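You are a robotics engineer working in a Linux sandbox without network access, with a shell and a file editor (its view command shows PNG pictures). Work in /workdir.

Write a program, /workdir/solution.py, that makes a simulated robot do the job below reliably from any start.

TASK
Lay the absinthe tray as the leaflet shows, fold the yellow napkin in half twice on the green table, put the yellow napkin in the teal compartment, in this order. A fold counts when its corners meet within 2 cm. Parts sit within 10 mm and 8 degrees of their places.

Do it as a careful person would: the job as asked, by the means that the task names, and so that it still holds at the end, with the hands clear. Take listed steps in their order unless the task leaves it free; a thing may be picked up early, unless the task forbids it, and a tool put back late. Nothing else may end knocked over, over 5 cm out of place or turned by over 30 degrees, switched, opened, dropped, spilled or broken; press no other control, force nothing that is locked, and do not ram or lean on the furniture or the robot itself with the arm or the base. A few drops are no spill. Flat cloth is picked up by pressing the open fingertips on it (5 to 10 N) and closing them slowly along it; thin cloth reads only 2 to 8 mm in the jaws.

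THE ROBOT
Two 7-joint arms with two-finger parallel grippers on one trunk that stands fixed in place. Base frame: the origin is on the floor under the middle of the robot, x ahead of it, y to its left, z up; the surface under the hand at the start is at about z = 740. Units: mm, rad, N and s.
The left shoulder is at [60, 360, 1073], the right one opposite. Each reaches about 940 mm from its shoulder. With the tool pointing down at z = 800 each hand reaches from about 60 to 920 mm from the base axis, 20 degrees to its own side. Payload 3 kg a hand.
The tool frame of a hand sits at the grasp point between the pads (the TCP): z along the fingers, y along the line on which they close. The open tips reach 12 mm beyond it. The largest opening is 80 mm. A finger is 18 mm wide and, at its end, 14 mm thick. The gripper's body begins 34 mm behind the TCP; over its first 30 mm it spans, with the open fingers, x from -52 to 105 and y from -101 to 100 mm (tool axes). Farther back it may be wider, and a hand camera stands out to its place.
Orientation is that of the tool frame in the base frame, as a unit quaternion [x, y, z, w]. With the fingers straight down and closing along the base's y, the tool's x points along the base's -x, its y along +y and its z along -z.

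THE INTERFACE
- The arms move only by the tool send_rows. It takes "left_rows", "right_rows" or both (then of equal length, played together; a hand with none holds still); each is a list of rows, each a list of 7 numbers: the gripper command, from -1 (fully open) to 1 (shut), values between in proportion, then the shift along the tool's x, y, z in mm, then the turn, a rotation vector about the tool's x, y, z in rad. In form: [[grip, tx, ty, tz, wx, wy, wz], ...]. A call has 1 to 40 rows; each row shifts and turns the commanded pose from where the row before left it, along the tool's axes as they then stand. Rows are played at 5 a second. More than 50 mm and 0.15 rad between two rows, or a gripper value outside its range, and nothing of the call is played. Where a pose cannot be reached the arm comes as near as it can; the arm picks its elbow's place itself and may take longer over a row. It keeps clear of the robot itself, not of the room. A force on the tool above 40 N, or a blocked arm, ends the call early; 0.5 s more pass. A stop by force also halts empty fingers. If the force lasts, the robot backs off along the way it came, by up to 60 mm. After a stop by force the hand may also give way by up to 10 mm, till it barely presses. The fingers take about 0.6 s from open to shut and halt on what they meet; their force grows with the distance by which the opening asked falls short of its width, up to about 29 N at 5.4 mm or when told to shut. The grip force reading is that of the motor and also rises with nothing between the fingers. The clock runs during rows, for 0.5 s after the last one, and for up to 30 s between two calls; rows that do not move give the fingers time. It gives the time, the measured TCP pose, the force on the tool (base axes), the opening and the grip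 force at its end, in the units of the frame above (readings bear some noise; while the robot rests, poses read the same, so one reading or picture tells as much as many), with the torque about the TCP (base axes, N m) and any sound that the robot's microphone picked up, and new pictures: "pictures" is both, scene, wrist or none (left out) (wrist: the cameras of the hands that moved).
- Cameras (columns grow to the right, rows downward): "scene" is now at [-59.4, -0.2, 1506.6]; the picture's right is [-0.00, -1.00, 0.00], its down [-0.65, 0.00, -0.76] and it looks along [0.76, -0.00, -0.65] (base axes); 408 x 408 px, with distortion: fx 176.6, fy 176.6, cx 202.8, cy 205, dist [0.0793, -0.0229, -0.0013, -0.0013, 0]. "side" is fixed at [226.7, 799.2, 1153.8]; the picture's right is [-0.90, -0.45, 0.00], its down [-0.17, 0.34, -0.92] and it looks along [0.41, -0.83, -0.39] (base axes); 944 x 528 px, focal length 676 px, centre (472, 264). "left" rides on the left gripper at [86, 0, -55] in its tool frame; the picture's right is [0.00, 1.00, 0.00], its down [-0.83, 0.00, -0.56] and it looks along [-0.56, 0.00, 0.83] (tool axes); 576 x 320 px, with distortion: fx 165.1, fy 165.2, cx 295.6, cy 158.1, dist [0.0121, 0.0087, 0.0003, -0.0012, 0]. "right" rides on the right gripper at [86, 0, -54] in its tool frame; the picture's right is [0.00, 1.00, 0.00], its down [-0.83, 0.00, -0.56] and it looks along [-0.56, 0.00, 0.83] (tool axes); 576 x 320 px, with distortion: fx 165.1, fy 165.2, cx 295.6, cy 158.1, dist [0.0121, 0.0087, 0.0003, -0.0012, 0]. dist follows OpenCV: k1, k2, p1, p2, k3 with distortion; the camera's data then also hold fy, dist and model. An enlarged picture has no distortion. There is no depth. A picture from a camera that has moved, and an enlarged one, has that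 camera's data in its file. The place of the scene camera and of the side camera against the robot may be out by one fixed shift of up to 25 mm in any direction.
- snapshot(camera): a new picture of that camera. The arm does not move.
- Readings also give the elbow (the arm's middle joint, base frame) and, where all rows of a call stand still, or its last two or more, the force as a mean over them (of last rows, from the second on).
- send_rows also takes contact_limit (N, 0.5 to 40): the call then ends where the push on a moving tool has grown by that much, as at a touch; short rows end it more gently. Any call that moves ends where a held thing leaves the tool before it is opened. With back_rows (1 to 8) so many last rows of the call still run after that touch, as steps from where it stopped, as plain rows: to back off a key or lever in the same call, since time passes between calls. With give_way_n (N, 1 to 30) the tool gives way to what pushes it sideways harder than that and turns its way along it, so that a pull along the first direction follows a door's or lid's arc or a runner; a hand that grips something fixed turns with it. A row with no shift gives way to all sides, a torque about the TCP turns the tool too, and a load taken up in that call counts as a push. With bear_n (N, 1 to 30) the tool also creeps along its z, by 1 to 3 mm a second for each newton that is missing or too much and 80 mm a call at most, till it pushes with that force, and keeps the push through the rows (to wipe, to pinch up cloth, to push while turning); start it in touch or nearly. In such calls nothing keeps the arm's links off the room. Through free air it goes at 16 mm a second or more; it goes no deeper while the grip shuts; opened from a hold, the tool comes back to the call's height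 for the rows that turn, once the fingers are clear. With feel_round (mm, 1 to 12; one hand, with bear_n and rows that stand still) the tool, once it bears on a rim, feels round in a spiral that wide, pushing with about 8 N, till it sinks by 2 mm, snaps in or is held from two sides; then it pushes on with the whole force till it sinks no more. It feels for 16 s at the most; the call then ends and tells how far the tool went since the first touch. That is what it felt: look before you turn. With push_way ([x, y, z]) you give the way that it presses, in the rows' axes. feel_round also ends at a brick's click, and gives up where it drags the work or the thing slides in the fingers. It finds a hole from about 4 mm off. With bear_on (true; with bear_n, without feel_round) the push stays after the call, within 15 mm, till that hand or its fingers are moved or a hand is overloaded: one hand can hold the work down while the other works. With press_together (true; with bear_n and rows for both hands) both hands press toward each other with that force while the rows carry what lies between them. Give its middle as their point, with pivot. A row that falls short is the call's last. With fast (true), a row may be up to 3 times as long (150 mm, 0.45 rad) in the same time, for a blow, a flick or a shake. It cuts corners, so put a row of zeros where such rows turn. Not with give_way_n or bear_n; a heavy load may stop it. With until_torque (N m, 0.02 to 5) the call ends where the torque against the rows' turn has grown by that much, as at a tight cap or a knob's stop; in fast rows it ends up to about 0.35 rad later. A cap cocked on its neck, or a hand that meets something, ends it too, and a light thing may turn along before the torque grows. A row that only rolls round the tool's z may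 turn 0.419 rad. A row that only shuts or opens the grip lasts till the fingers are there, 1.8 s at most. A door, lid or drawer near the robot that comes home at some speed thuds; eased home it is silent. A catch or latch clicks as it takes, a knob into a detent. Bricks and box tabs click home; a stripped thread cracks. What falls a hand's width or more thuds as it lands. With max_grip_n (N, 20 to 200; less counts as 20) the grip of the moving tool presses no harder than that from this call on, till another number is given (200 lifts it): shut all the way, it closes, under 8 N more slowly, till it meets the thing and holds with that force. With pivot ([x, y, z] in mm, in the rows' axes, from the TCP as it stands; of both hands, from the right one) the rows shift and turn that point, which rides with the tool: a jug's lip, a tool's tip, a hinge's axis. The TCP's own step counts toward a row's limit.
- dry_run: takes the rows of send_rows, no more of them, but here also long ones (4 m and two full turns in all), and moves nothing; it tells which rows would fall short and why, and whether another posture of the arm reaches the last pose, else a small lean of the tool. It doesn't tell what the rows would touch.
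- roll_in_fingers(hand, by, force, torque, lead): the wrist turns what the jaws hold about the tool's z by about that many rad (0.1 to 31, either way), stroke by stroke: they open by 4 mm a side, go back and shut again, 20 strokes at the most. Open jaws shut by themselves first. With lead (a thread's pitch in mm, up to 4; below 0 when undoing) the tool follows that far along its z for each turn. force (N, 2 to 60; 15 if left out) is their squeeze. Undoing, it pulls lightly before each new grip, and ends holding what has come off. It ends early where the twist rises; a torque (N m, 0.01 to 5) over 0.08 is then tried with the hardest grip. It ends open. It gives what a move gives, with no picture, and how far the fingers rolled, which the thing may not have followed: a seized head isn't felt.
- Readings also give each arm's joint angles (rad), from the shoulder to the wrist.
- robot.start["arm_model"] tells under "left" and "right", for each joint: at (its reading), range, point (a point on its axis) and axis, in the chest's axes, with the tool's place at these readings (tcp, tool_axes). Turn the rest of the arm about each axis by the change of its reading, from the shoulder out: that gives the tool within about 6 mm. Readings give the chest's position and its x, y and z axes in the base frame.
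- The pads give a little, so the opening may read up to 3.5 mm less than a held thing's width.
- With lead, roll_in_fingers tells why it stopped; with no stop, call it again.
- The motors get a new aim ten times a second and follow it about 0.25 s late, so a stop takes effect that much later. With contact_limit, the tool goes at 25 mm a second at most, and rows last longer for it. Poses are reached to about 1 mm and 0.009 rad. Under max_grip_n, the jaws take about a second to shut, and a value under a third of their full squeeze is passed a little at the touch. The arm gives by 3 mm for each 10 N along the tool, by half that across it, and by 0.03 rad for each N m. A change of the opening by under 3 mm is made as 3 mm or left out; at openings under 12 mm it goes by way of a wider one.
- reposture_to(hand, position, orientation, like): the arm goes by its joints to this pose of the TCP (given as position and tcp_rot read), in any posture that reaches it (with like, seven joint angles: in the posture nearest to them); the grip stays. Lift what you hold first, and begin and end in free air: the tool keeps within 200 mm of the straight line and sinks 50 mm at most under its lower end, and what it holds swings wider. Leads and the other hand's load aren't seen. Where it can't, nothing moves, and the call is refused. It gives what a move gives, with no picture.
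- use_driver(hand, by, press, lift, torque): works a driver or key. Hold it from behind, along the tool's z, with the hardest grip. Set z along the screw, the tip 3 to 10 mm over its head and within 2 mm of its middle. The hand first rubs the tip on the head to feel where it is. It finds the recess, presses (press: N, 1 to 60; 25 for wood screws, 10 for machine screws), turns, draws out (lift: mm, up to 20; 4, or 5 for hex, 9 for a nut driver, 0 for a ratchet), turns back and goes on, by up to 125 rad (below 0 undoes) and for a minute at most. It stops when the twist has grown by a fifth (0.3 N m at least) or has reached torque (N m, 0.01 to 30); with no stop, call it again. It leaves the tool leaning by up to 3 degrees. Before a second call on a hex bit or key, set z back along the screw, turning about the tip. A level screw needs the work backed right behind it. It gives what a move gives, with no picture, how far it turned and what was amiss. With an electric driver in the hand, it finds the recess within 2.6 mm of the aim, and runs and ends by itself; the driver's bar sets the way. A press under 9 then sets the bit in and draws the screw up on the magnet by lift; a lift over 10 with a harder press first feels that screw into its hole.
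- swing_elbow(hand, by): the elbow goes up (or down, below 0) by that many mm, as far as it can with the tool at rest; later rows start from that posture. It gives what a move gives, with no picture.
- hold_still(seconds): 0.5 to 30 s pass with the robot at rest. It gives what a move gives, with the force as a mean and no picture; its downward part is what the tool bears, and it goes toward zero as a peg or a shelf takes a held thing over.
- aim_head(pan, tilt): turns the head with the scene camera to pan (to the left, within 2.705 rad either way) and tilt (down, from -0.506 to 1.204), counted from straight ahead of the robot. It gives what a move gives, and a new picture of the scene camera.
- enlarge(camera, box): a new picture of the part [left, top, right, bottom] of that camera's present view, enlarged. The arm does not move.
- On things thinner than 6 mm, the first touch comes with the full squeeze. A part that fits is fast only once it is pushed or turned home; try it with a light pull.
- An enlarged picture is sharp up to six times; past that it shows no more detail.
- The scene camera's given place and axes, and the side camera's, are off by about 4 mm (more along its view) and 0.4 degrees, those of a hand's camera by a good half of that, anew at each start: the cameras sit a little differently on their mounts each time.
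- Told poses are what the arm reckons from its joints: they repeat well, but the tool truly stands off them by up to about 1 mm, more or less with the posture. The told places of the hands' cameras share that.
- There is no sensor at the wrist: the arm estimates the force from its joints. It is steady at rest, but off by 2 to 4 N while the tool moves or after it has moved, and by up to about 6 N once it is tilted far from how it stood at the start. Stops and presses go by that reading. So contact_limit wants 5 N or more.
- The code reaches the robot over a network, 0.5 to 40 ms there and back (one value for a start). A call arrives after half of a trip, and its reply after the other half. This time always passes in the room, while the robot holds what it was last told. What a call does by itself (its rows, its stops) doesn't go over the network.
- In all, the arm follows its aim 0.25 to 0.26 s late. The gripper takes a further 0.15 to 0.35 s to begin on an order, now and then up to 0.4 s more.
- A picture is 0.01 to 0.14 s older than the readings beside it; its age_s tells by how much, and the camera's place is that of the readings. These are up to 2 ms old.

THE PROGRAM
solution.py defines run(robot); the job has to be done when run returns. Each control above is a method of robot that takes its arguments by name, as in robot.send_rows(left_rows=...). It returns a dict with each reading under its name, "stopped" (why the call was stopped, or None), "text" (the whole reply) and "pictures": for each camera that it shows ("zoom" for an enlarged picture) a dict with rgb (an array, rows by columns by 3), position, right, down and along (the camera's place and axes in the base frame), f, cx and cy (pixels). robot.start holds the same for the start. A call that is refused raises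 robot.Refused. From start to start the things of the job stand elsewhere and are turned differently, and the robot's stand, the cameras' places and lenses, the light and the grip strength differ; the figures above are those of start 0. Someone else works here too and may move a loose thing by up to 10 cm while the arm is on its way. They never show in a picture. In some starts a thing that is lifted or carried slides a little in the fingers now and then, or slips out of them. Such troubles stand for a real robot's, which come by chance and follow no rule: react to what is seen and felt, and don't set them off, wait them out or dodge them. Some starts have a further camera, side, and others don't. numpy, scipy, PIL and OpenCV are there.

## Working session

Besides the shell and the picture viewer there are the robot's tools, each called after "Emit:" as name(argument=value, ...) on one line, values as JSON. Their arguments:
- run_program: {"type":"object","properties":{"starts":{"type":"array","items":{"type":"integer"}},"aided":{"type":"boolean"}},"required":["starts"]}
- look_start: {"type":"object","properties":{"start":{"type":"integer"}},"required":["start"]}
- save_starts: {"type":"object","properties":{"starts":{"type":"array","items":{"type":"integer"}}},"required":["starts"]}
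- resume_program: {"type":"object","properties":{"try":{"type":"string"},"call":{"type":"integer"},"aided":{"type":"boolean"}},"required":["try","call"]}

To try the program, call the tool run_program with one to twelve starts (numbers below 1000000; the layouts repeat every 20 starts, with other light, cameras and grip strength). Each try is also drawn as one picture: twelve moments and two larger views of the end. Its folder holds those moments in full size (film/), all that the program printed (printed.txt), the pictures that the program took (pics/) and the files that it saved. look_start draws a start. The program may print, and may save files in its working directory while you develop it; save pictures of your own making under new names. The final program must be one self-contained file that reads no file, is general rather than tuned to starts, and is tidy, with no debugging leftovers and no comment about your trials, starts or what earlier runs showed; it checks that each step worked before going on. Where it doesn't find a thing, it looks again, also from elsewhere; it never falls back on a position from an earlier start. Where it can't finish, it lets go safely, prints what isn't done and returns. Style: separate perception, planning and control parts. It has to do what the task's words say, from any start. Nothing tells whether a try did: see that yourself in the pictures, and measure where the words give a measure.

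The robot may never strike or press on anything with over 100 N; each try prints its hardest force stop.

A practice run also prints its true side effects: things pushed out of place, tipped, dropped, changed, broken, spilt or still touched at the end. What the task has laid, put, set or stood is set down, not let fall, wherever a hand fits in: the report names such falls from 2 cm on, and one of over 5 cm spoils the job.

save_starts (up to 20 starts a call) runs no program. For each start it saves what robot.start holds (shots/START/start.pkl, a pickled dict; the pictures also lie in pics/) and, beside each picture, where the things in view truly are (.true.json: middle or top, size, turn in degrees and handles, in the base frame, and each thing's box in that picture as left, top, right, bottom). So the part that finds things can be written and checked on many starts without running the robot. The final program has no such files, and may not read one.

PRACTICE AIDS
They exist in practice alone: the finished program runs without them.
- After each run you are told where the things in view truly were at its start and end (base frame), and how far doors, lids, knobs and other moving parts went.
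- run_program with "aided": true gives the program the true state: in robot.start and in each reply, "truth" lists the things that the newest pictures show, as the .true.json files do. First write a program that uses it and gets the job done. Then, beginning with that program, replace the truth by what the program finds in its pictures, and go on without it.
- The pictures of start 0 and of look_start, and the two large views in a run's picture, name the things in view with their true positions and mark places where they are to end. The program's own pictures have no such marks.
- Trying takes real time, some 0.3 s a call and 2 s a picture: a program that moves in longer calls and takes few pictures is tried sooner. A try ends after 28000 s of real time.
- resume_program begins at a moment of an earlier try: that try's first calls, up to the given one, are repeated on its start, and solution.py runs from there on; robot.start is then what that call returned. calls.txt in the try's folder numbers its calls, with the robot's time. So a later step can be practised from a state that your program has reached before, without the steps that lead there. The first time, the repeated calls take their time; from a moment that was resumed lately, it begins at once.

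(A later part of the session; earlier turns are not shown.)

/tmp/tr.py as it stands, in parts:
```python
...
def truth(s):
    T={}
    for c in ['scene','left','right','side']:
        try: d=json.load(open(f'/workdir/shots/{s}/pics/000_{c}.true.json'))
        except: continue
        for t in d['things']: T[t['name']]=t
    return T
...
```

```bash
cd /workdir; ls runs runs/002_start0 runs/002_start0/pics; head -c 3000 runs/002_start0/printed.txt; cat runs/002_start0/calls.txt | head -20
```

```text
runs:
002_start0

runs/002_start0:
calls.txt
film
film.png
pics
printed.txt
solution.py

runs/002_start0/pics:
000_left.json
000_left.png
000_right.json
000_right.png
000_scene.json
000_scene.png
000_side.json
000_side.png
001_zoom.json
001_zoom.png
002_zoom.json
002_zoom.png
003_zoom.json
003_zoom.png
004_zoom.json
004_zoom.png
005_zoom.json
005_zoom.png
006_zoom.json
006_zoom.png
007_zoom.json
007_zoom.png
008_zoom.json
008_zoom.png
009_left.json
009_left.png
010_zoom.json
010_zoom.png
011_zoom.json
011_zoom.png
012_zoom.json
012_zoom.png
013_zoom.json
013_zoom.png
014_zoom.json
014_zoom.png
015_zoom.json
015_zoom.png
[{'name': 'walnut serving tray', 'centre': [602.0, -323.0, 751.0], 'size': [215.0, 345.0, 22.0], 'yaw': -109.0, 'tilt': 0, 'foot_top_z': [740.0, 762.0]}, {'name': 'corked water carafe', 'centre': [806.0, 349.0, 794.0], 'size': [54.0, 54.0, 108.0], 'yaw': 2.0, 'tilt': 0, 'foot_top_z': [740.0, 848.0]}, {'name': 'green-rimmed saucer', 'centre': [556.0, 222.0, 749.0], 'size': [110.0, 107.0, 18.0], 'yaw': -172.0, 'tilt': 0, 'foot_top_z': [740.0, 757.0]}, {'name': 'absinthe glass', 'centre': [692.0, 263.0, 803.0], 'size': [74.0, 74.0, 127.0], 'yaw': -173.0, 'tilt': 0, 'foot_top_z': [740.0, 867.0]}, {'name': 'slotted spoon', 'centre': [488.0, 363.0, 760.0], 'size':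 [152.0, 39.0, 4.0], 'yaw': -179.0, 'tilt': 0, 'foot_top_z': [758.0, 762.0]}, {'name': 'sugar cube', 'centre': [726.0, 91.0, 748.0], 'size': [16.0, 16.0, 16.0], 'yaw': 171.0, 'tilt': 0, 'foot_top_z': [740.0, 756.0]}, {'name': 'yellow napkin', 'centre': [566.0, 4.0, 740.0], 'corners': [[720.0, -141.0, 741.0], [706.0, 162.0, 741.0], [403.0, 154.0, 741.0], [416.0, -148.0, 741.0]], 'top_z': 742.0, 'own_corners': [[403.0, 154.0, 741.0], [416.0, -148.0, 741.0], [720.0, -141.0, 741.0], [706.0, 162.0, 741.0]], 'lies_open': 1.0}, {'name': 'green table', 'top': [720.0, 0.0, 740.0], 'size': [1280.0, 700.0], 'yaw': -90.0}, {'name': 'teal compartment', 'top': [539.0, -302.0, 746.0], 'size': [200.0, 198.0], 'yaw': -109.0}, {'name': 'spoon rest', 'centre': [507.0, 363.0, 749.0], 'size': [50.0, 240.0, 18.0], 'yaw': -89.0, 'tilt': 0, 'foot_top_z': [740.0, 758.0]}, {'name': 'leaflet', 'centre': [916.0, 16.0, 873.0], 'size': [420.0, 193.0, 265.0], 'yaw': -89.0, 'tilt': 0, 'foot_top_z': [740.0, 1005.0]}]
['Refused', 'start']
1.89 times; it has an f, cx and cy of its own
{'position': array([ 226.7,  799.2, 1153.8]), 'right': array([-0.8951, -0.4458,  0.    ]), 'down': array([-0.1717,  0.3448, -0.9229]), 'along': array([ 0.4114, -0.8261, -0.3852]), 'f': 1274.6, 'cx': 862.3, 'cy': 384.7, 'age_s': 0.11, 'rgb': (528, 944, 3)}
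3.52 times; it has an f, cx and cy of its own
{'position': array([ 226.7,  799.2, 1153.8]), 'right': array([-0.8951, -0.4458,  0.    ]), 'down': array([-0.1717,  0.3448, -0.9229]), 'along': array([ 0.4114, -0.8261, -0.3852]), 'f': 2379.2, 'cx': 1429.4, 'cy': 682.9, 'age_s': 0.117, 'rgb': (528, 944, 3)}
3.52 times; it has an f, cx and cy of its own
{'position': array([ 226.7,  799.2, 1153.8]), 'right': array([-0.8951, -0.4458,  0.    ]), 'down': array([-0.1717,  0.3448, -0.9229]), 'along': array([ 0.4114, -0.8261, -0.3852]), 'f': 2379.2, 'cx': 971.8, 'cy': 682.9, 'age_s': 0.133, 'rgb': (528, 944, 3)}
3.52 times; it has an f, cx and cy of its own
{'position': array([ 226.7,  799.2, 1153.8]), 'right': array([-0.8951, -0.4458,  0.    ]), 'down': array([-0.1717,  0.3448, -0.9229]), 'along': array([ 0.4114, -0.8261, -0.3852]), 'f': 2379.2, 'cx': 1218.2, 'cy': 260.5, 'age_s': 0.14, 'rgb': (528, 944, 3)}
4.06 times; it has an f, cx and cy of its own
{'position': array([ 226.7,  799.2, 1153.8]), 'right': 1 0.1 s enlarge
2 0.1 s enlarge
3 0.1 s enlarge
4 0.2 s enlarge
5 0.2 s enlarge
6 0.3 s enlarge
7 0.3 s enlarge
8 0.3 s enlarge
9 2.5 s send_rows
10 2.5 s enlarge
11 2.5 s enlarge
12 2.6 s enlarge
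13 2.6 s enlarge
14 2.7 s enlarge
15 2.7 s enlarge
```

```bash
cd /workdir; python3 -c "
from PIL import Image
P='runs/002_start0/pics/'
W=Image.new('RGB',(1152,960))
for j,k in enumerate(['010','011','012','013','014','015']):
    W.paste(Image.open(P+k+'_zoom.png'),((j%2)*576,(j//2)*320))
W.save('/tmp/a.png')
W=Image.new('RGB',(1888,1056))
for j,k in enumerate(['002','003','004','005']):
    W.paste(Image.open(P+k+'_zoom.png'),((j%2)*944,(j//2)*528))
W.save('/tmp/b.png')
"
```

```text
(no output)
```

View /tmp/a.png

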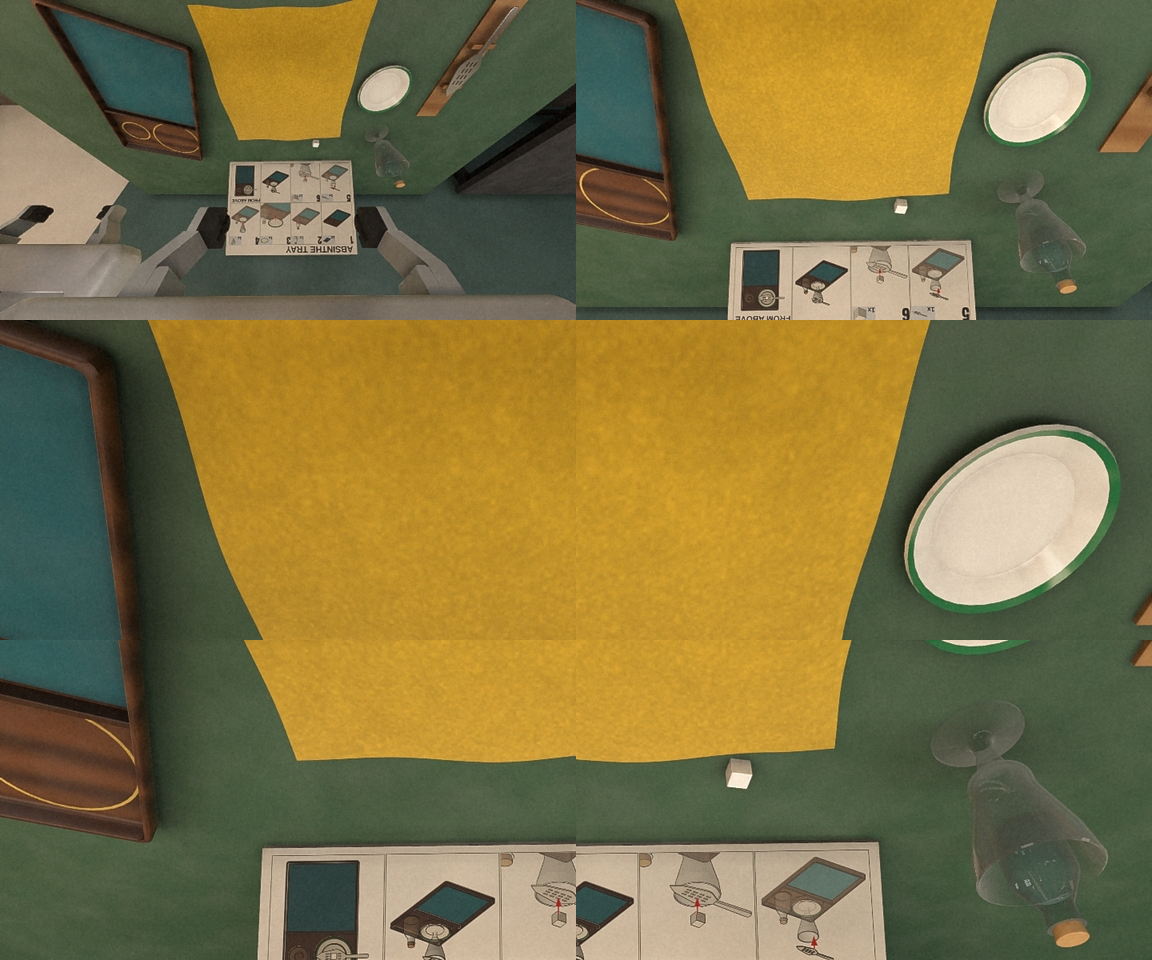

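View /tmp/b.png

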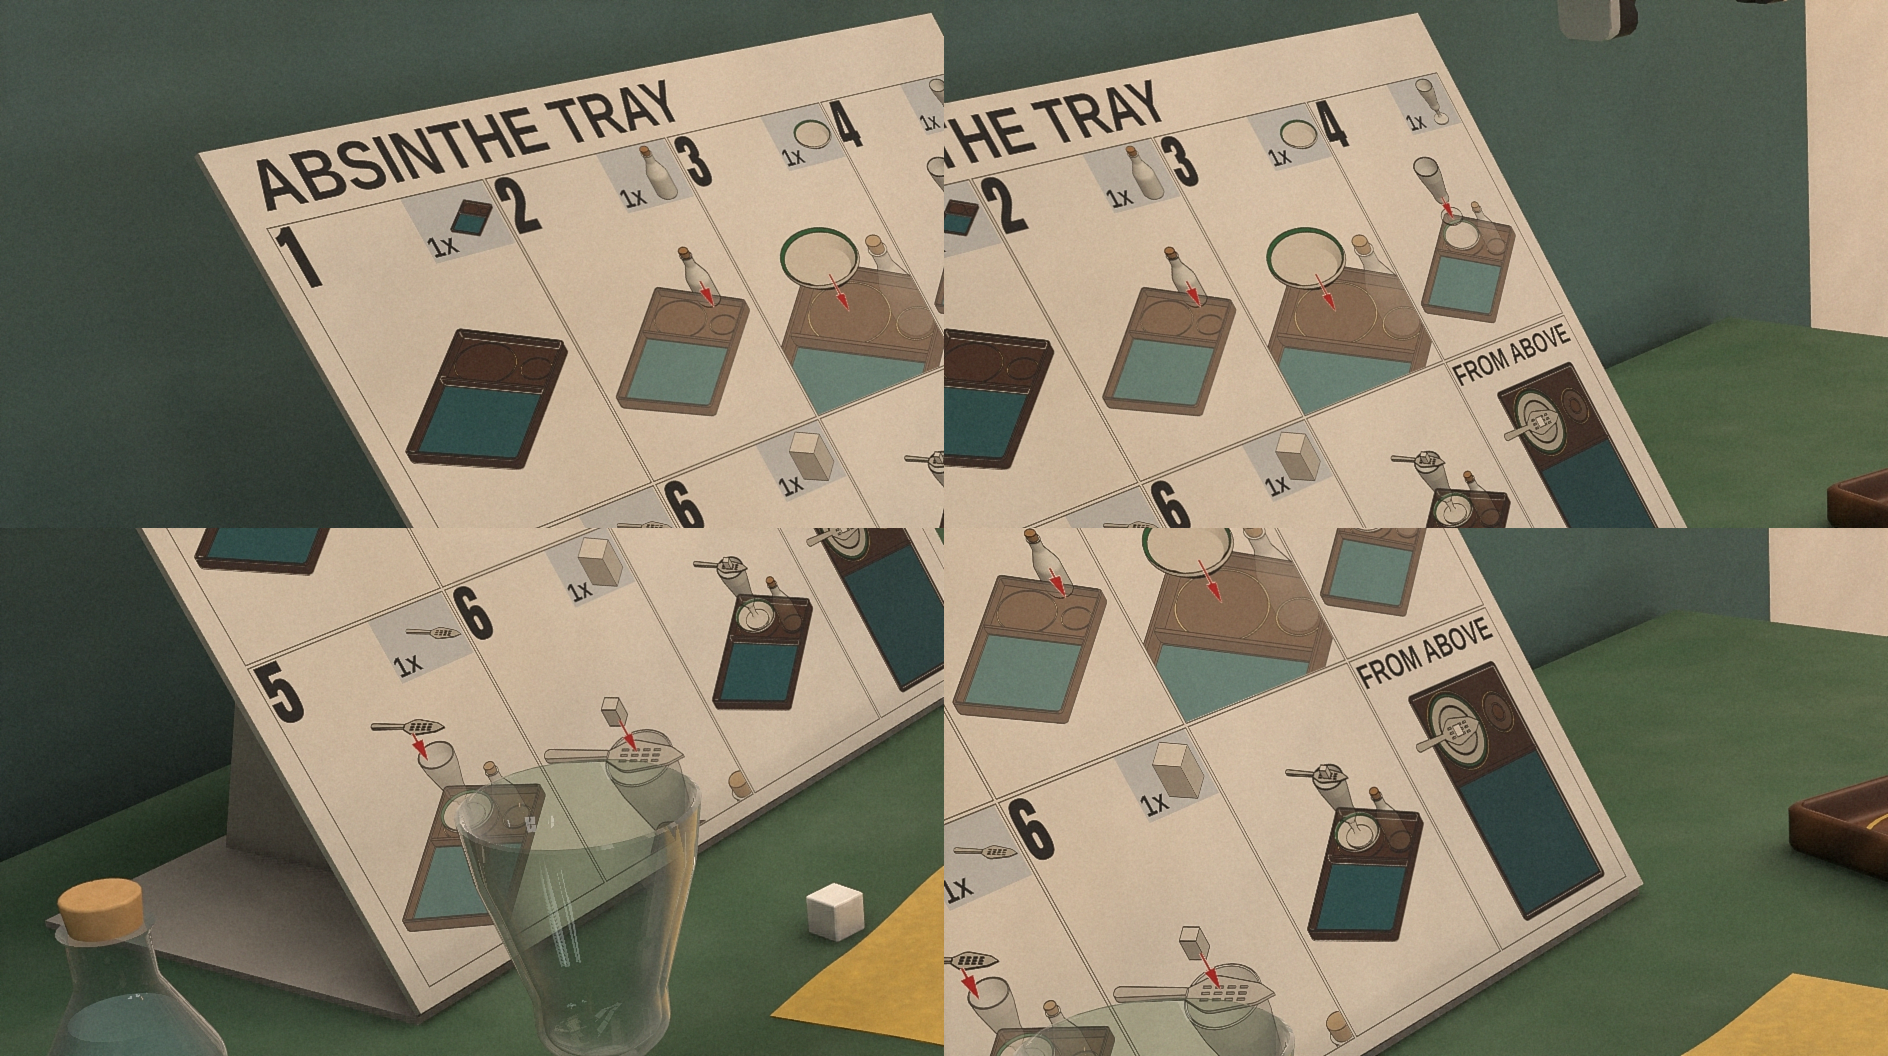

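```bash
mkdir -p /workdir/dev && cd /workdir/dev && cat > lib.py <<'E'
import numpy as np, pickle, math, time
from scipy.spatial.transform import Rotation as Rot
def unit(v):
    v=np.asarray(v,float); return v/np.linalg.norm(v)
def Rz(a): return Rot.from_rotvec([0,0,a]).as_matrix()
DOWN=np.diag([-1.,1,-1])
def tool(yaw=0,pitch=0,roll=0):
    """yaw about base z; pitch>0 swings the fingers away from the camera side (forward at yaw 0); roll about tool x"""
    return Rz(yaw)@DOWN@Rot.from_rotvec([0,-pitch,0]).as_matrix()@Rot.from_rotvec([roll,0,0]).as_matrix()
def grip_for(w): return float(np.clip(1-w/40,-1,1))
class Dev:
    def __init__(s,robot):
        s.r=robot; s.last=robot.start; s.truth={}; s.note(robot.start)
        s.g={h:(grip_for(s.last[h+'_opening']) if s.last[h+'_finger_force']<5 else 1) for h in('left','right')}
        s.n=0
    def note(s,r):
        if 'left_position' in r: s.last=r
        for t in r.get('truth') or []: s.truth[t['name']]=t
        return r
    def T(s,k):
        return [t for n,t in s.truth.items() if n.endswith(k)][0]
    def pose(s,h):
        return np.array(s.last[h+'_position']),Rot.from_quat(s.last[h+'_tcp_rot']).as_matrix()
    def rows(s,p,R,path,g,step=45,turn=0.14,n=None):
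        out=[]
        for q,Q in path:
            Q=R if Q is None else Q
            q=np.asarray(q,float)
            w=Rot.from_matrix(R.T@Q).as_rotvec()
            k=n or max(1,math.ceil(np.linalg.norm(q-p)/step),math.ceil(np.linalg.norm(w)/turn))
            d=(q-p)/k; S=Rot.from_rotvec(w/k).as_matrix()
            for i in range(k):
                out.append([g,*map(float,R.T@d),*map(float,w/k)]); R=R@S
            p=q
        return out
    def send(s,rows,**kw):
        n=max(len(v) for v in rows.values())
        for h in rows:
            rows[h]=rows[h]+[[rows[h][-1][0],0,0,0,0,0,0]]*(n-len(rows[h])); s.g[h]=rows[h][-1][0]
        for i in range(0,n,40):
            r=s.note(s.r.send_rows(**{h+'_rows':v[i:i+40] for h,v in rows.items()},**kw))
            if r['stopped']:
                print('STOP',r['stopped']); break
        return r
    def go(s,h,p,R=None,step=45,turn=0.14,**kw):
        return s.path(h,[(p,R)],step,turn,**kw)
    def path(s,h,path,step=45,turn=0.14,**kw):
        return s.send({h:s.rows(*s.pose(h),path,s.g[h],step,turn)},**kw)
    def grip(s,h,w,n=1,**kw):
        g0=s.g[h]; g1=grip_for(w)
        return s.send({h:[[float(g),0,0,0,0,0,0] for g in np.linspace(g0,g1,n+1)[1:]]},**kw)
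    def state(s,h,tag=''):
        r=s.last; print(tag,h,r[h+'_position'],'F',r[h+'_contact_force'],'open',r[h+'_opening'],'gf',r[h+'_finger_force'])
    def zoom(s,cam,P,size,pic=None):
        """enlarged picture round the point P, size mm high"""
        if cam in('left','right'):
            p,R=s.pose(cam); c=s.mount(cam); pos=p+R@c[0]; ax=R@c[1]; pic=s.r.start['pictures'][cam]
        else:
            pic=pic or s.r.start['pictures'][cam]; pos=pic['position']; ax=np.array([pic['right'],pic['down'],pic['along']]).T
        q=ax.T@(np.asarray(P)-pos); H,W=pic['rgb'].shape[:2]
        u,v=pic['cx']+pic['f']*q[0]/q[2],pic['cy']+pic['f']*q[1]/q[2]
        hh=min(H/2,max(size/2*pic['f']/q[2],H/12)); hw=hh*W/H
        u=np.clip(u,hw,W-hw); v=np.clip(v,hh,H-hh)
        r=s.note(s.r.enlarge(camera=cam,box=[float(u-hw),float(v-hh),float(u+hw),float(v+hh)]))
        return r['pictures']['zoom']
    def mount(s,h):
        return np.array([86,0,-55.]),np.array([[0,1,0],[-.827,0,-.562],[-.562,0,.827]]).T
    def aim(s,h,cam_pos,target,yaw=0,**kw):
        """put the hand camera at cam_pos looking at target"""
        a=unit(np.asarray(target,float)-cam_pos); right=Rz(yaw)@[0,1,0]; right=unit(right-a*(a@right)); down=np.cross(a,right)
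        R=np.array([right,down,a]).T@s.mount(h)[1].T
        R=Rot.from_matrix(R).as_matrix()
        return s.go(h,np.asarray(cam_pos)-R@s.mount(h)[0],R,**kw)
E
cat > run.sh <<'E'
#!/bin/bash
cat /workdir/dev/lib.py "$@" > /workdir/solution.py
E
chmod +x run.sh
cat > e1.py <<'E'
def run(robot):
    d=Dev(robot)
    for k,sz in (('saucer',90),('glass',150),('carafe',130),('spoon',110),('tray',200)):
        d.zoom('side',d.T(k)['centre'],sz)
    # leaflet
    d.go('right',[450,-450,1100])
    L=np.array(d.T('leaflet')['centre'])
    tgt=np.array([850,-140,800.])
    d.aim('left',tgt+unit([-0.85,0,0.55])*290,tgt,pictures='wrist')
    print(d.last['text'])
    d.zoom('left',tgt,180); d.zoom('left',tgt+[10,0,15],60)
    tgt=np.array([850,60,800.])
    d.aim('left',tgt+unit([-0.85,0,0.55])*290,tgt)
    d.zoom('left',tgt,150)
    # top views
    d.go('left',[500,200,1050],tool())
    for k,sz,hh in (('spoon',110,230),('saucer',130,230),('glass',130,260),('carafe',130,290)):
        c=np.array(d.T(k)['centre'])
        d.aim('left',c+[-40,0,hh],c,pictures='wrist'); d.state('left',k)
        d.zoom('left',c,sz if k!='spoon' else 190)
    d.go('left',[500,300,1050],tool())
    c=np.array(d.T('tray')['centre'])
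    d.aim('right',c+[-20,0,350],c,pictures='wrist')
    d.zoom('right',c,420)
    d.zoom('right',c+[100,-35,0],200)
    print(d.last['text'])
E
./run.sh e1.py
```

```text
(no output)
```

Emit:
run_program(starts=[0], aided=true)

```text
start 0: the program ran to its end; ended at 19 s after 24 calls; force stops 0; side effects: none; picture: runs/003_start0/film.png
truly, at the start (base frame, mm): walnut serving tray middle [602.0, -323.0, 751.0], turned -109.0 degrees; corked water carafe middle [806.0, 349.0, 794.0], turned 2.0 degrees; green-rimmed saucer middle [556.0, 222.0, 749.0], turned -172.0 degrees; absinthe glass middle [692.0, 263.0, 803.0], turned -173.0 degrees; slotted spoon middle [488.0, 363.0, 760.0], turned -179.0 degrees; sugar cube middle [726.0, 91.0, 748.0], turned 171.0 degrees; yellow napkin middle [566.0, 4.0, 740.0], its own corners [[403.0, 154.0, 741.0], [416.0, -148.0, 741.0], [720.0, -141.0, 741.0], [706.0, 162.0, 741.0]], 100% lying open; green table top [720.0, 0.0, 740.0], turned -90.0 degrees; teal compartment top [539.0, -302.0, 746.0], turned -109.0 degrees; spoon rest middle [507.0, 363.0, 749.0], turned -89.0 degrees; leaflet middle [916.0, 16.0, 873.0], turned -89.0 degrees
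truly, at the end (base frame, mm): walnut serving tray middle [602.0, -323.0, 751.0], turned -109.0 degrees; corked water carafe middle [806.0, 349.0, 794.0], turned 2.0 degrees; green-rimmed saucer middle [556.0, 222.0, 749.0], turned -172.0 degrees; absinthe glass middle [692.0, 263.0, 803.0], turned -173.0 degrees; slotted spoon middle [488.0, 363.0, 760.0], turned -179.0 degrees; sugar cube middle [726.0, 91.0, 748.0], turned 171.0 degrees; yellow napkin middle [566.0, 4.0, 740.0], its own corners [[403.0, 154.0, 741.0], [416.0, -148.0, 741.0], [720.0, -141.0, 741.0], [706.0, 162.0, 741.0]], 100% lying open; green table top [720.0, 0.0, 740.0], turned -90.0 degrees; teal compartment top [539.0, -302.0, 746.0], turned -109.0 degrees; spoon rest middle [507.0, 363.0, 749.0], turned -89.0 degrees
time_s: 4.3
left_position: [706.6, -139.5, 939.7]
left_tcp_rot: [0.002, 0.98, 0.0, 0.199]
left_contact_force: [0.4, -0.5, 0.4]
left_ft_torque: [0.23, 0.01, -0.06]
left_opening: 79.9
left_finger_force: 0.0
left_joint angles: [0.682, 0.864, 0.021, 1.192, -0.377, 0.806, 0.915]
left_elbow: [287.0, 172.9, 1215.0]
right_position: [449.6, -449.3, 1099.8]
right_tcp_rot: [-0.001, 1.0, 0.0, 0.0]
right_contact_force: [-0.3, 1.5, 0.1]
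right_ft_torque: [-0.39, -0.17, -0.13]
right_opening: 79.9
right_finger_force: 0.0
right_joint angles: [-0.054, -0.483, -0.154, 2.477, -0.079, 1.143, -0.161]
right_elbow: [-15.0, -368.9, 1390.9]
left joints allow a turn about the tool's z of: [4.712, -1.571]
chest position: [-0.0, -0.2, 1073.1]
chest axes: [[1.0, -0.0002, -0.0001], [0.0002, 1.0, 0.0], [0.0001, 0.0, 1.0]]
head pan, tilt: [-0.002, 0.707]
spoon left [503.0, 364.1, 905.8] F [-2.0, -0.1, 1.3] open 79.9 gf 0.0
saucer left [570.9, 221.1, 891.7] F [-0.7, 1.3, 0.9] open 79.9 gf 0.1
glass left [706.2, 264.6, 976.7] F [-0.4, -0.6, 2.0] open 79.9 gf 0.1
carafe left [753.6, 300.2, 985.4] F [-0.7, 0.4, 0.9] open 79.9 gf 0.0
time_s: 18.5
left_position: [500.1, 298.9, 1051.1]
left_tcp_rot: [-0.004, 1.0, 0.0, 0.001]
left_contact_force: [-0.8, -1.4, 1.3]
left_ft_torque: [0.24, 0.0, -0.19]
left_opening: 79.9
left_finger_force: 0.0
left_joint angles: [0.171, -0.284, -0.031, 2.436, -0.01, 0.99, 0.154]
left_elbow: [50.9, 364.0, 1398.9]
right_position: [627.1, -322.5, 1009.8]
right_tcp_rot: [0.001, 0.964, 0.0, -0.266]
right_contact_force: [-0.5, 2.2, 0.3]
right_ft_torque: [-0.33, -0.29, -0.22]
right_opening: 79.9
right_finger_force: 0.0
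right_joint angles: [0.072, 0.468, -0.021, 1.534, 0.035, 1.679, 0.047]
right_elbow: [276.0, -345.9, 1318.0]
right joints allow a turn about the tool's z of: [2.094, -3.84]
chest position: [-0.6, -0.3, 1073.1]
chest axes: [[1.0, 0.0001, 0.0005], [-0.0001, 1.0, 0.0002], [-0.0005, -0.0002, 1.0]]
head pan, tilt: [-0.002, 0.707]
```

```bash
cd /workdir; cat > dev/mont.py <<'E'
#!/usr/bin/env python3
"""mont.py run cols scale names...  -> /tmp/m.png"""
import sys,glob,os
from PIL import Image,ImageDraw
run=sys.argv[1]; cols=int(sys.argv[2]); sc=float(sys.argv[3])
d=run if os.path.isdir(run) else sorted(glob.glob(f'/workdir/runs/{run}*'))[-1]
fs=[]
for n in sys.argv[4:]:
    m=sorted(glob.glob(f'{d}/pics/{n}*.png')) or sorted(glob.glob(f'{d}/{n}*.png')) or sorted(glob.glob(f'{d}/{n}*.jpg'))
    fs+=m
ims=[Image.open(f).convert('RGB') for f in fs]
w=int(max(i.width for i in ims)*sc); h=int(max(i.height for i in ims)*sc)
W=Image.new('RGB',(w*cols,h*((len(ims)+cols-1)//cols)))
for j,(i,f) in enumerate(zip(ims,fs)):
    k=min(w/i.width,h/i.height); i=i.resize((int(i.width*k),int(i.height*k)),Image.LANCZOS)
    ImageDraw.Draw(i).text((3,3),os.path.basename(f)[:-4],fill=(255,255,0))
    W.paste(i,((j%cols)*w,(j//cols)*h))
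W.save(os.environ.get('OUT','/tmp/m.png')); print(W.size,len(ims))
E
chmod +x dev/mont.py; ls runs/003*/pics/*.png | xargs -n1 basename | tr '\n' ' '; dev/mont.py 003 2 0.8 001 002 003 004; OUT=/tmp/n.png dev/mont.py 003 3 1 00[6-9] 01 02
```

```text
000_left.png 000_right.png 000_scene.png 000_side.png 001_zoom.png 002_zoom.png 003_zoom.png 004_zoom.png 005_zoom.png 007_left.png 008_zoom.png 009_zoom.png 012_zoom.png 014_left.png 015_zoom.png 016_left.png 017_zoom.png 018_left.png 020_zoom.png 021_left.png 022_zoom.png 024_right.png 026_zoom.png 027_zoom.png (1510, 844) 4
(1728, 1600) 15
```

View /tmp/m.png

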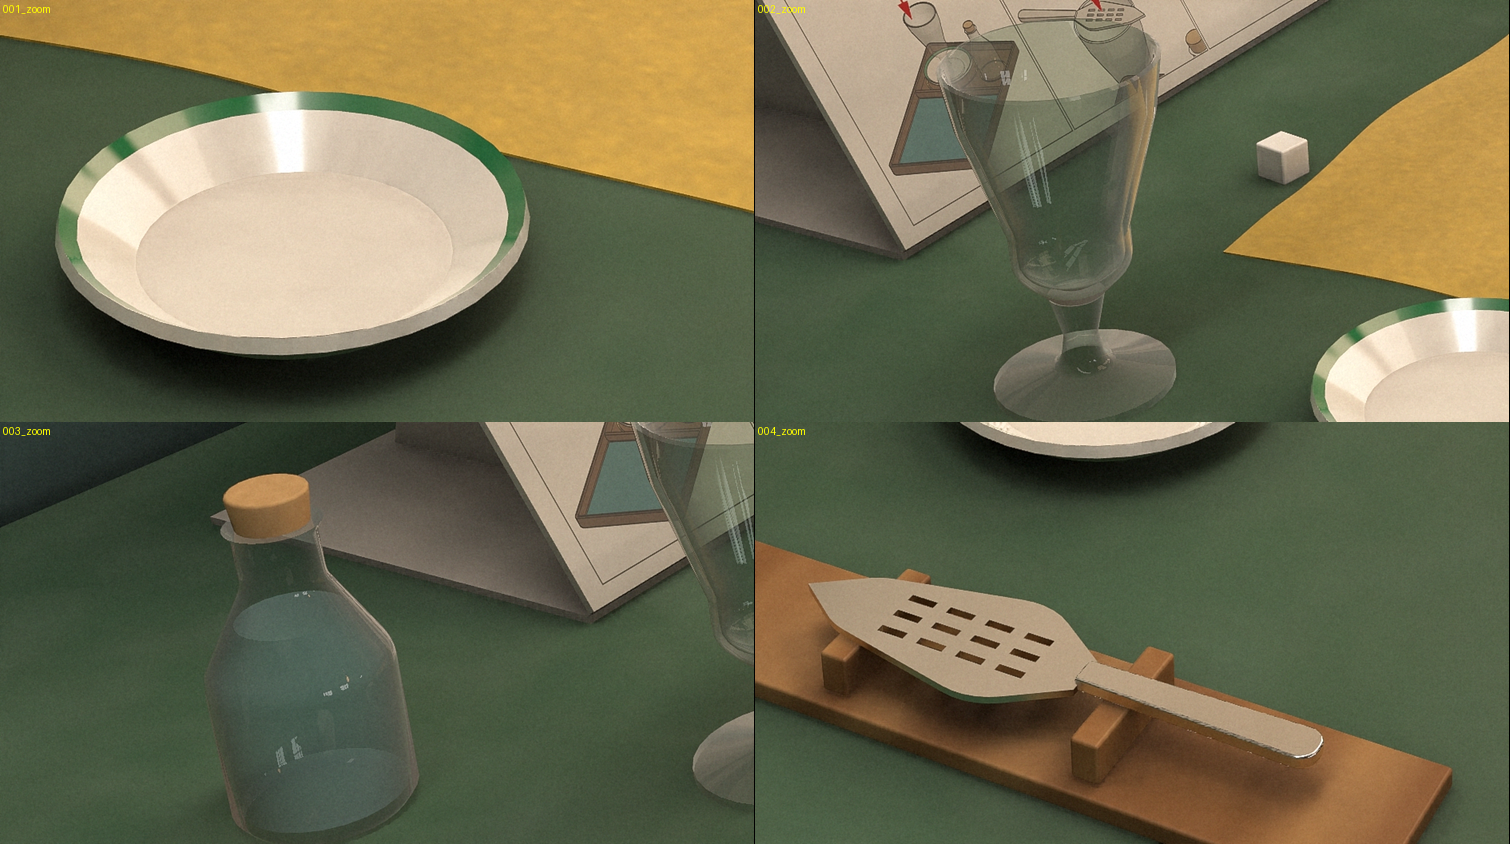

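View /tmp/n.png

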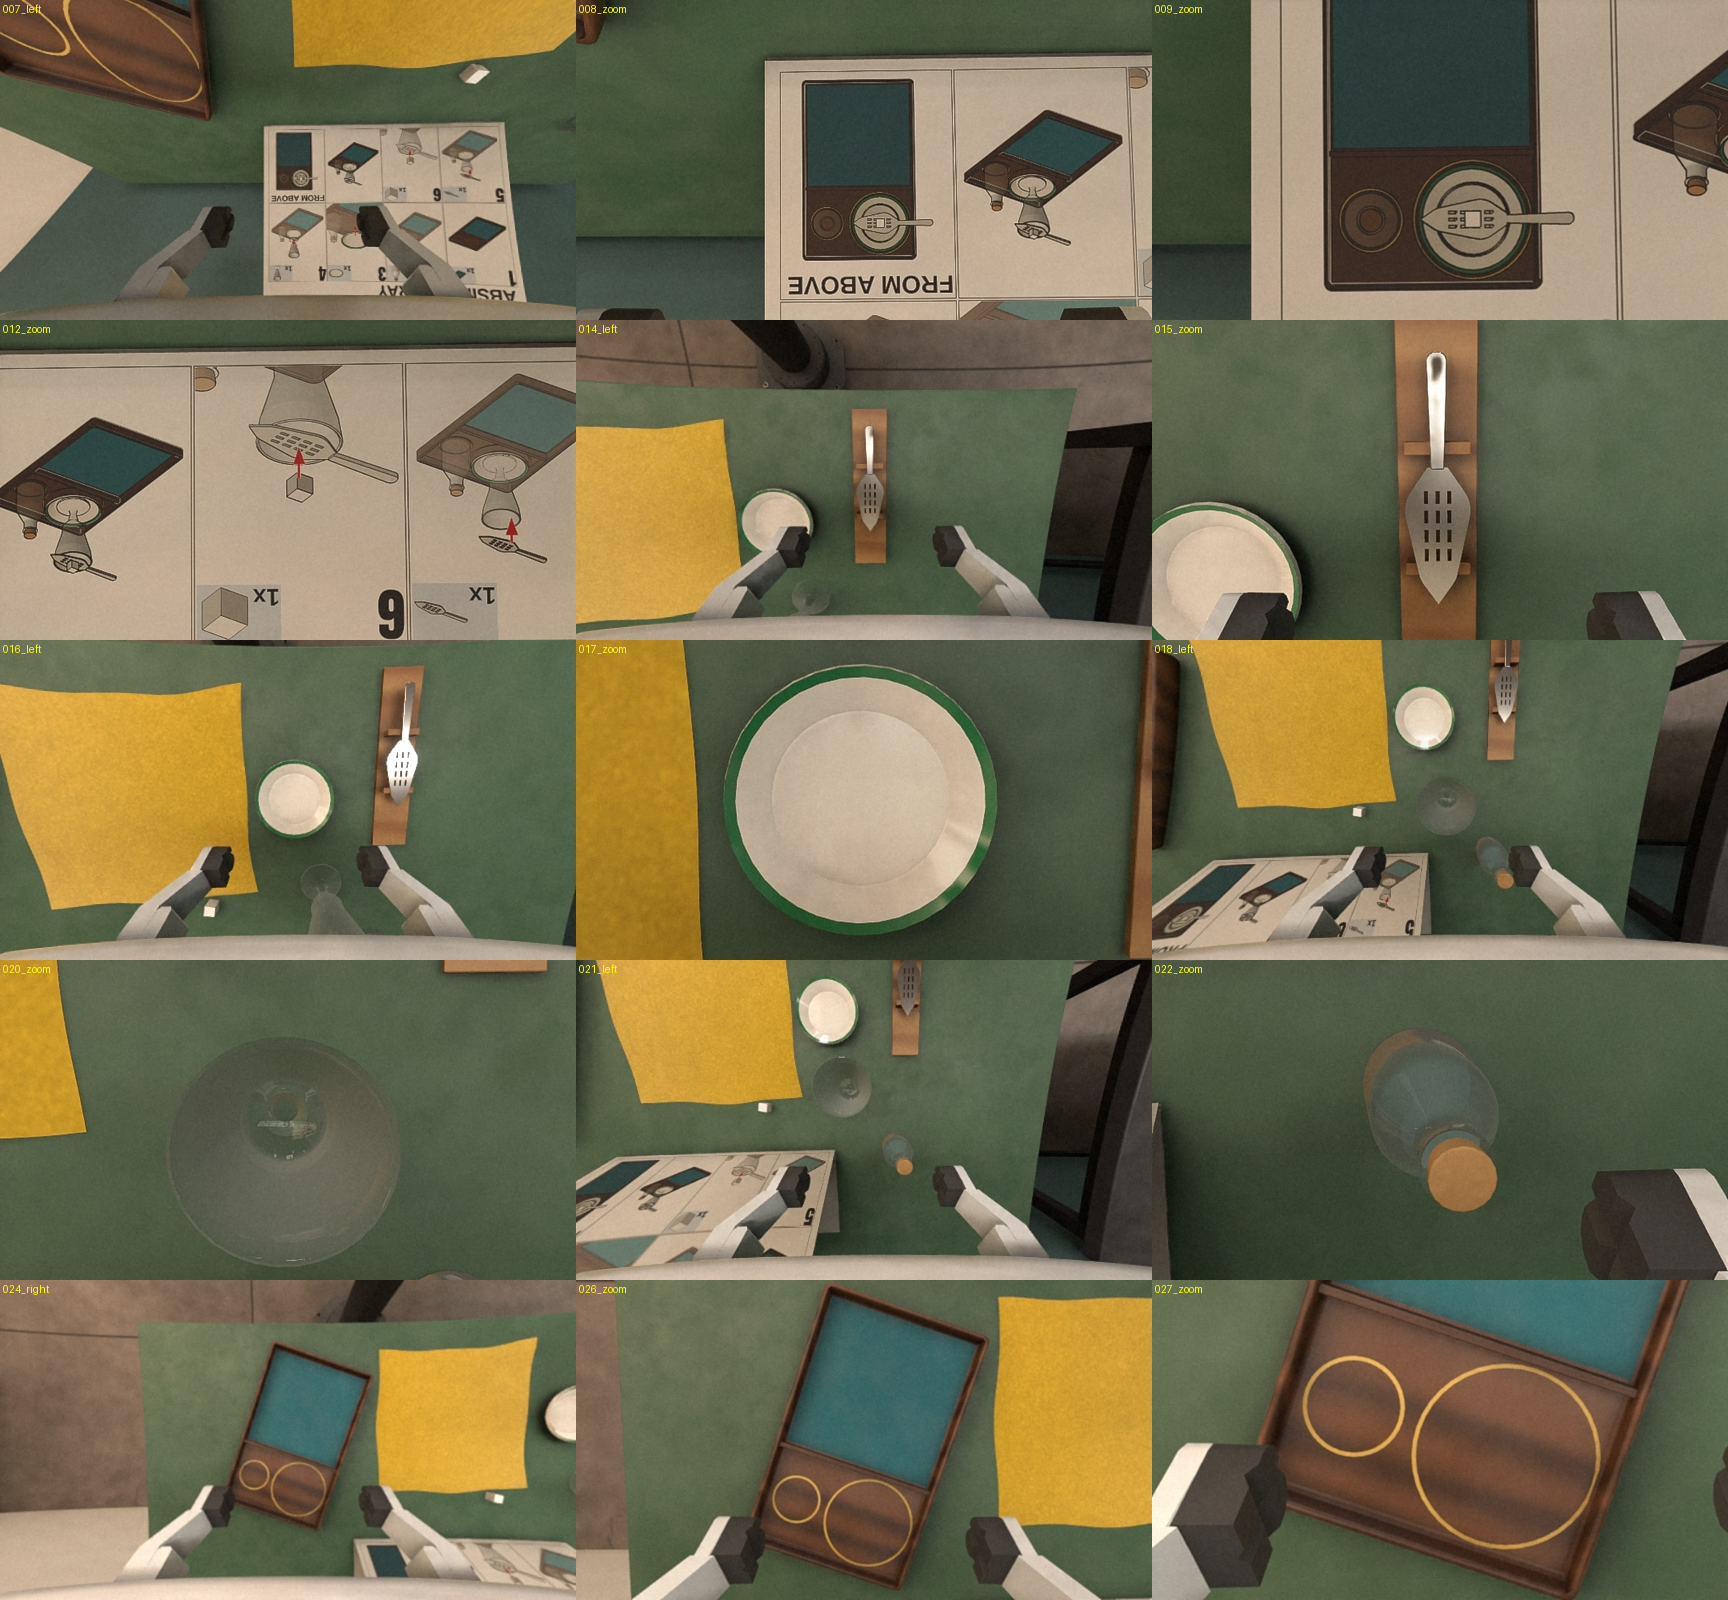

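```bash
cd /workdir/dev; cat > off.py <<'E'
import numpy as np, json, cv2, glob
def load(f):
    f=sorted(glob.glob(f if f.startswith('/') else '/workdir/runs/'+f))[-1]
    d=json.load(open(f[:-4]+'.json')); d={k:(np.array(v) if isinstance(v,list) else v) for k,v in d.items()}
    d['rgb']=cv2.imread(f)[:,:,::-1].copy(); return d
def proj(c,P):
    q=(np.asarray(P,float)-c['position'])@np.array([c['right'],c['down'],c['along']]).T
    x,y=q[...,0]/q[...,2],q[...,1]/q[...,2]
    if 'dist' in c:
        k1,k2,p1,p2,k3=c['dist']; r=x*x+y*y; s=1+k1*r+k2*r*r
        x,y=x*s+2*p1*x*y+p2*(r+2*x*x),y*s+p1*(r+2*y*y)+2*p2*x*y
    return np.stack([c['cx']+c['f']*x,c['cy']+c.get('fy',c['f'])*y],-1)
def plane(c,o,ex,ey,w,h,res,grid=10):
    u,v=np.meshgrid((np.arange(int(w/res))+.5)*res-w/2,(np.arange(int(h/res))+.5)*res-h/2)
    P=np.asarray(o,float)+u[...,None]*np.asarray(ex,float)+v[...,None]*np.asarray(ey,float)
    m=(proj(c,P)-.5).astype('f4'); im=cv2.remap(c['rgb'],m[...,0],m[...,1],cv2.INTER_CUBIC)
    if grid:
        ov=im.copy()
        for a in np.arange(-(w//2//grid)*grid,w/2,grid):
            x=int((a+w/2)/res); cv2.line(ov,(x,0),(x,im.shape[0]),(0,255,255) if a else (255,0,0),1); cv2.putText(im,str(int(a)),(x+1,10),0,.35,(255,255,0))
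        for a in np.arange(-(h//2//grid)*grid,h/2,grid):
            y=int((a+h/2)/res); cv2.line(ov,(0,y),(im.shape[1],y),(0,255,255) if a else (255,0,0),1); cv2.putText(im,str(int(a)),(0,y-1),0,.35,(255,255,0))
        im=cv2.addWeighted(im,.75,ov,.25,0)
    return im
def save(im,f='/tmp/m.png'): cv2.imwrite(f,im[:,:,::-1])
def stack(ims,ax=1):
    n=max(i.shape[1-ax] for i in ims)
    return np.concatenate([np.pad(i,((0,n-i.shape[0]),(0,0),(0,0)) if ax==1 else ((0,0),(0,n-i.shape[1]),(0,0))) for i in ims],ax)
E
python3 - <<'E'
from off import *
c=load('003*/pics/009_zoom.png')
a=cv2.resize(c['rgb'][130:300,160:440],None,fx=4,fy=4,interpolation=cv2.INTER_CUBIC)
t=np.radians(-109); ex=np.array([np.cos(t),np.sin(t),0]); ey=np.array([-np.sin(t),np.cos(t),0])
b=plane(load('003*/pics/026_zoom.png'),[602,-323,745],ex,-ey,240,370,.5,20)
s=plane(load('003*/pics/015_zoom.png'),[488,363,762],[np.cos(np.radians(1)),np.sin(np.radians(1)),0],[0,-1,0],170,60,.15)
r=plane(load('003*/pics/027_zoom.png'),np.array([602,-323,745])+ey*105,ex,-ey,230,140,.25)
save(stack([stack([a,b]),s,r],0))
E
```

```text
(no output)
```

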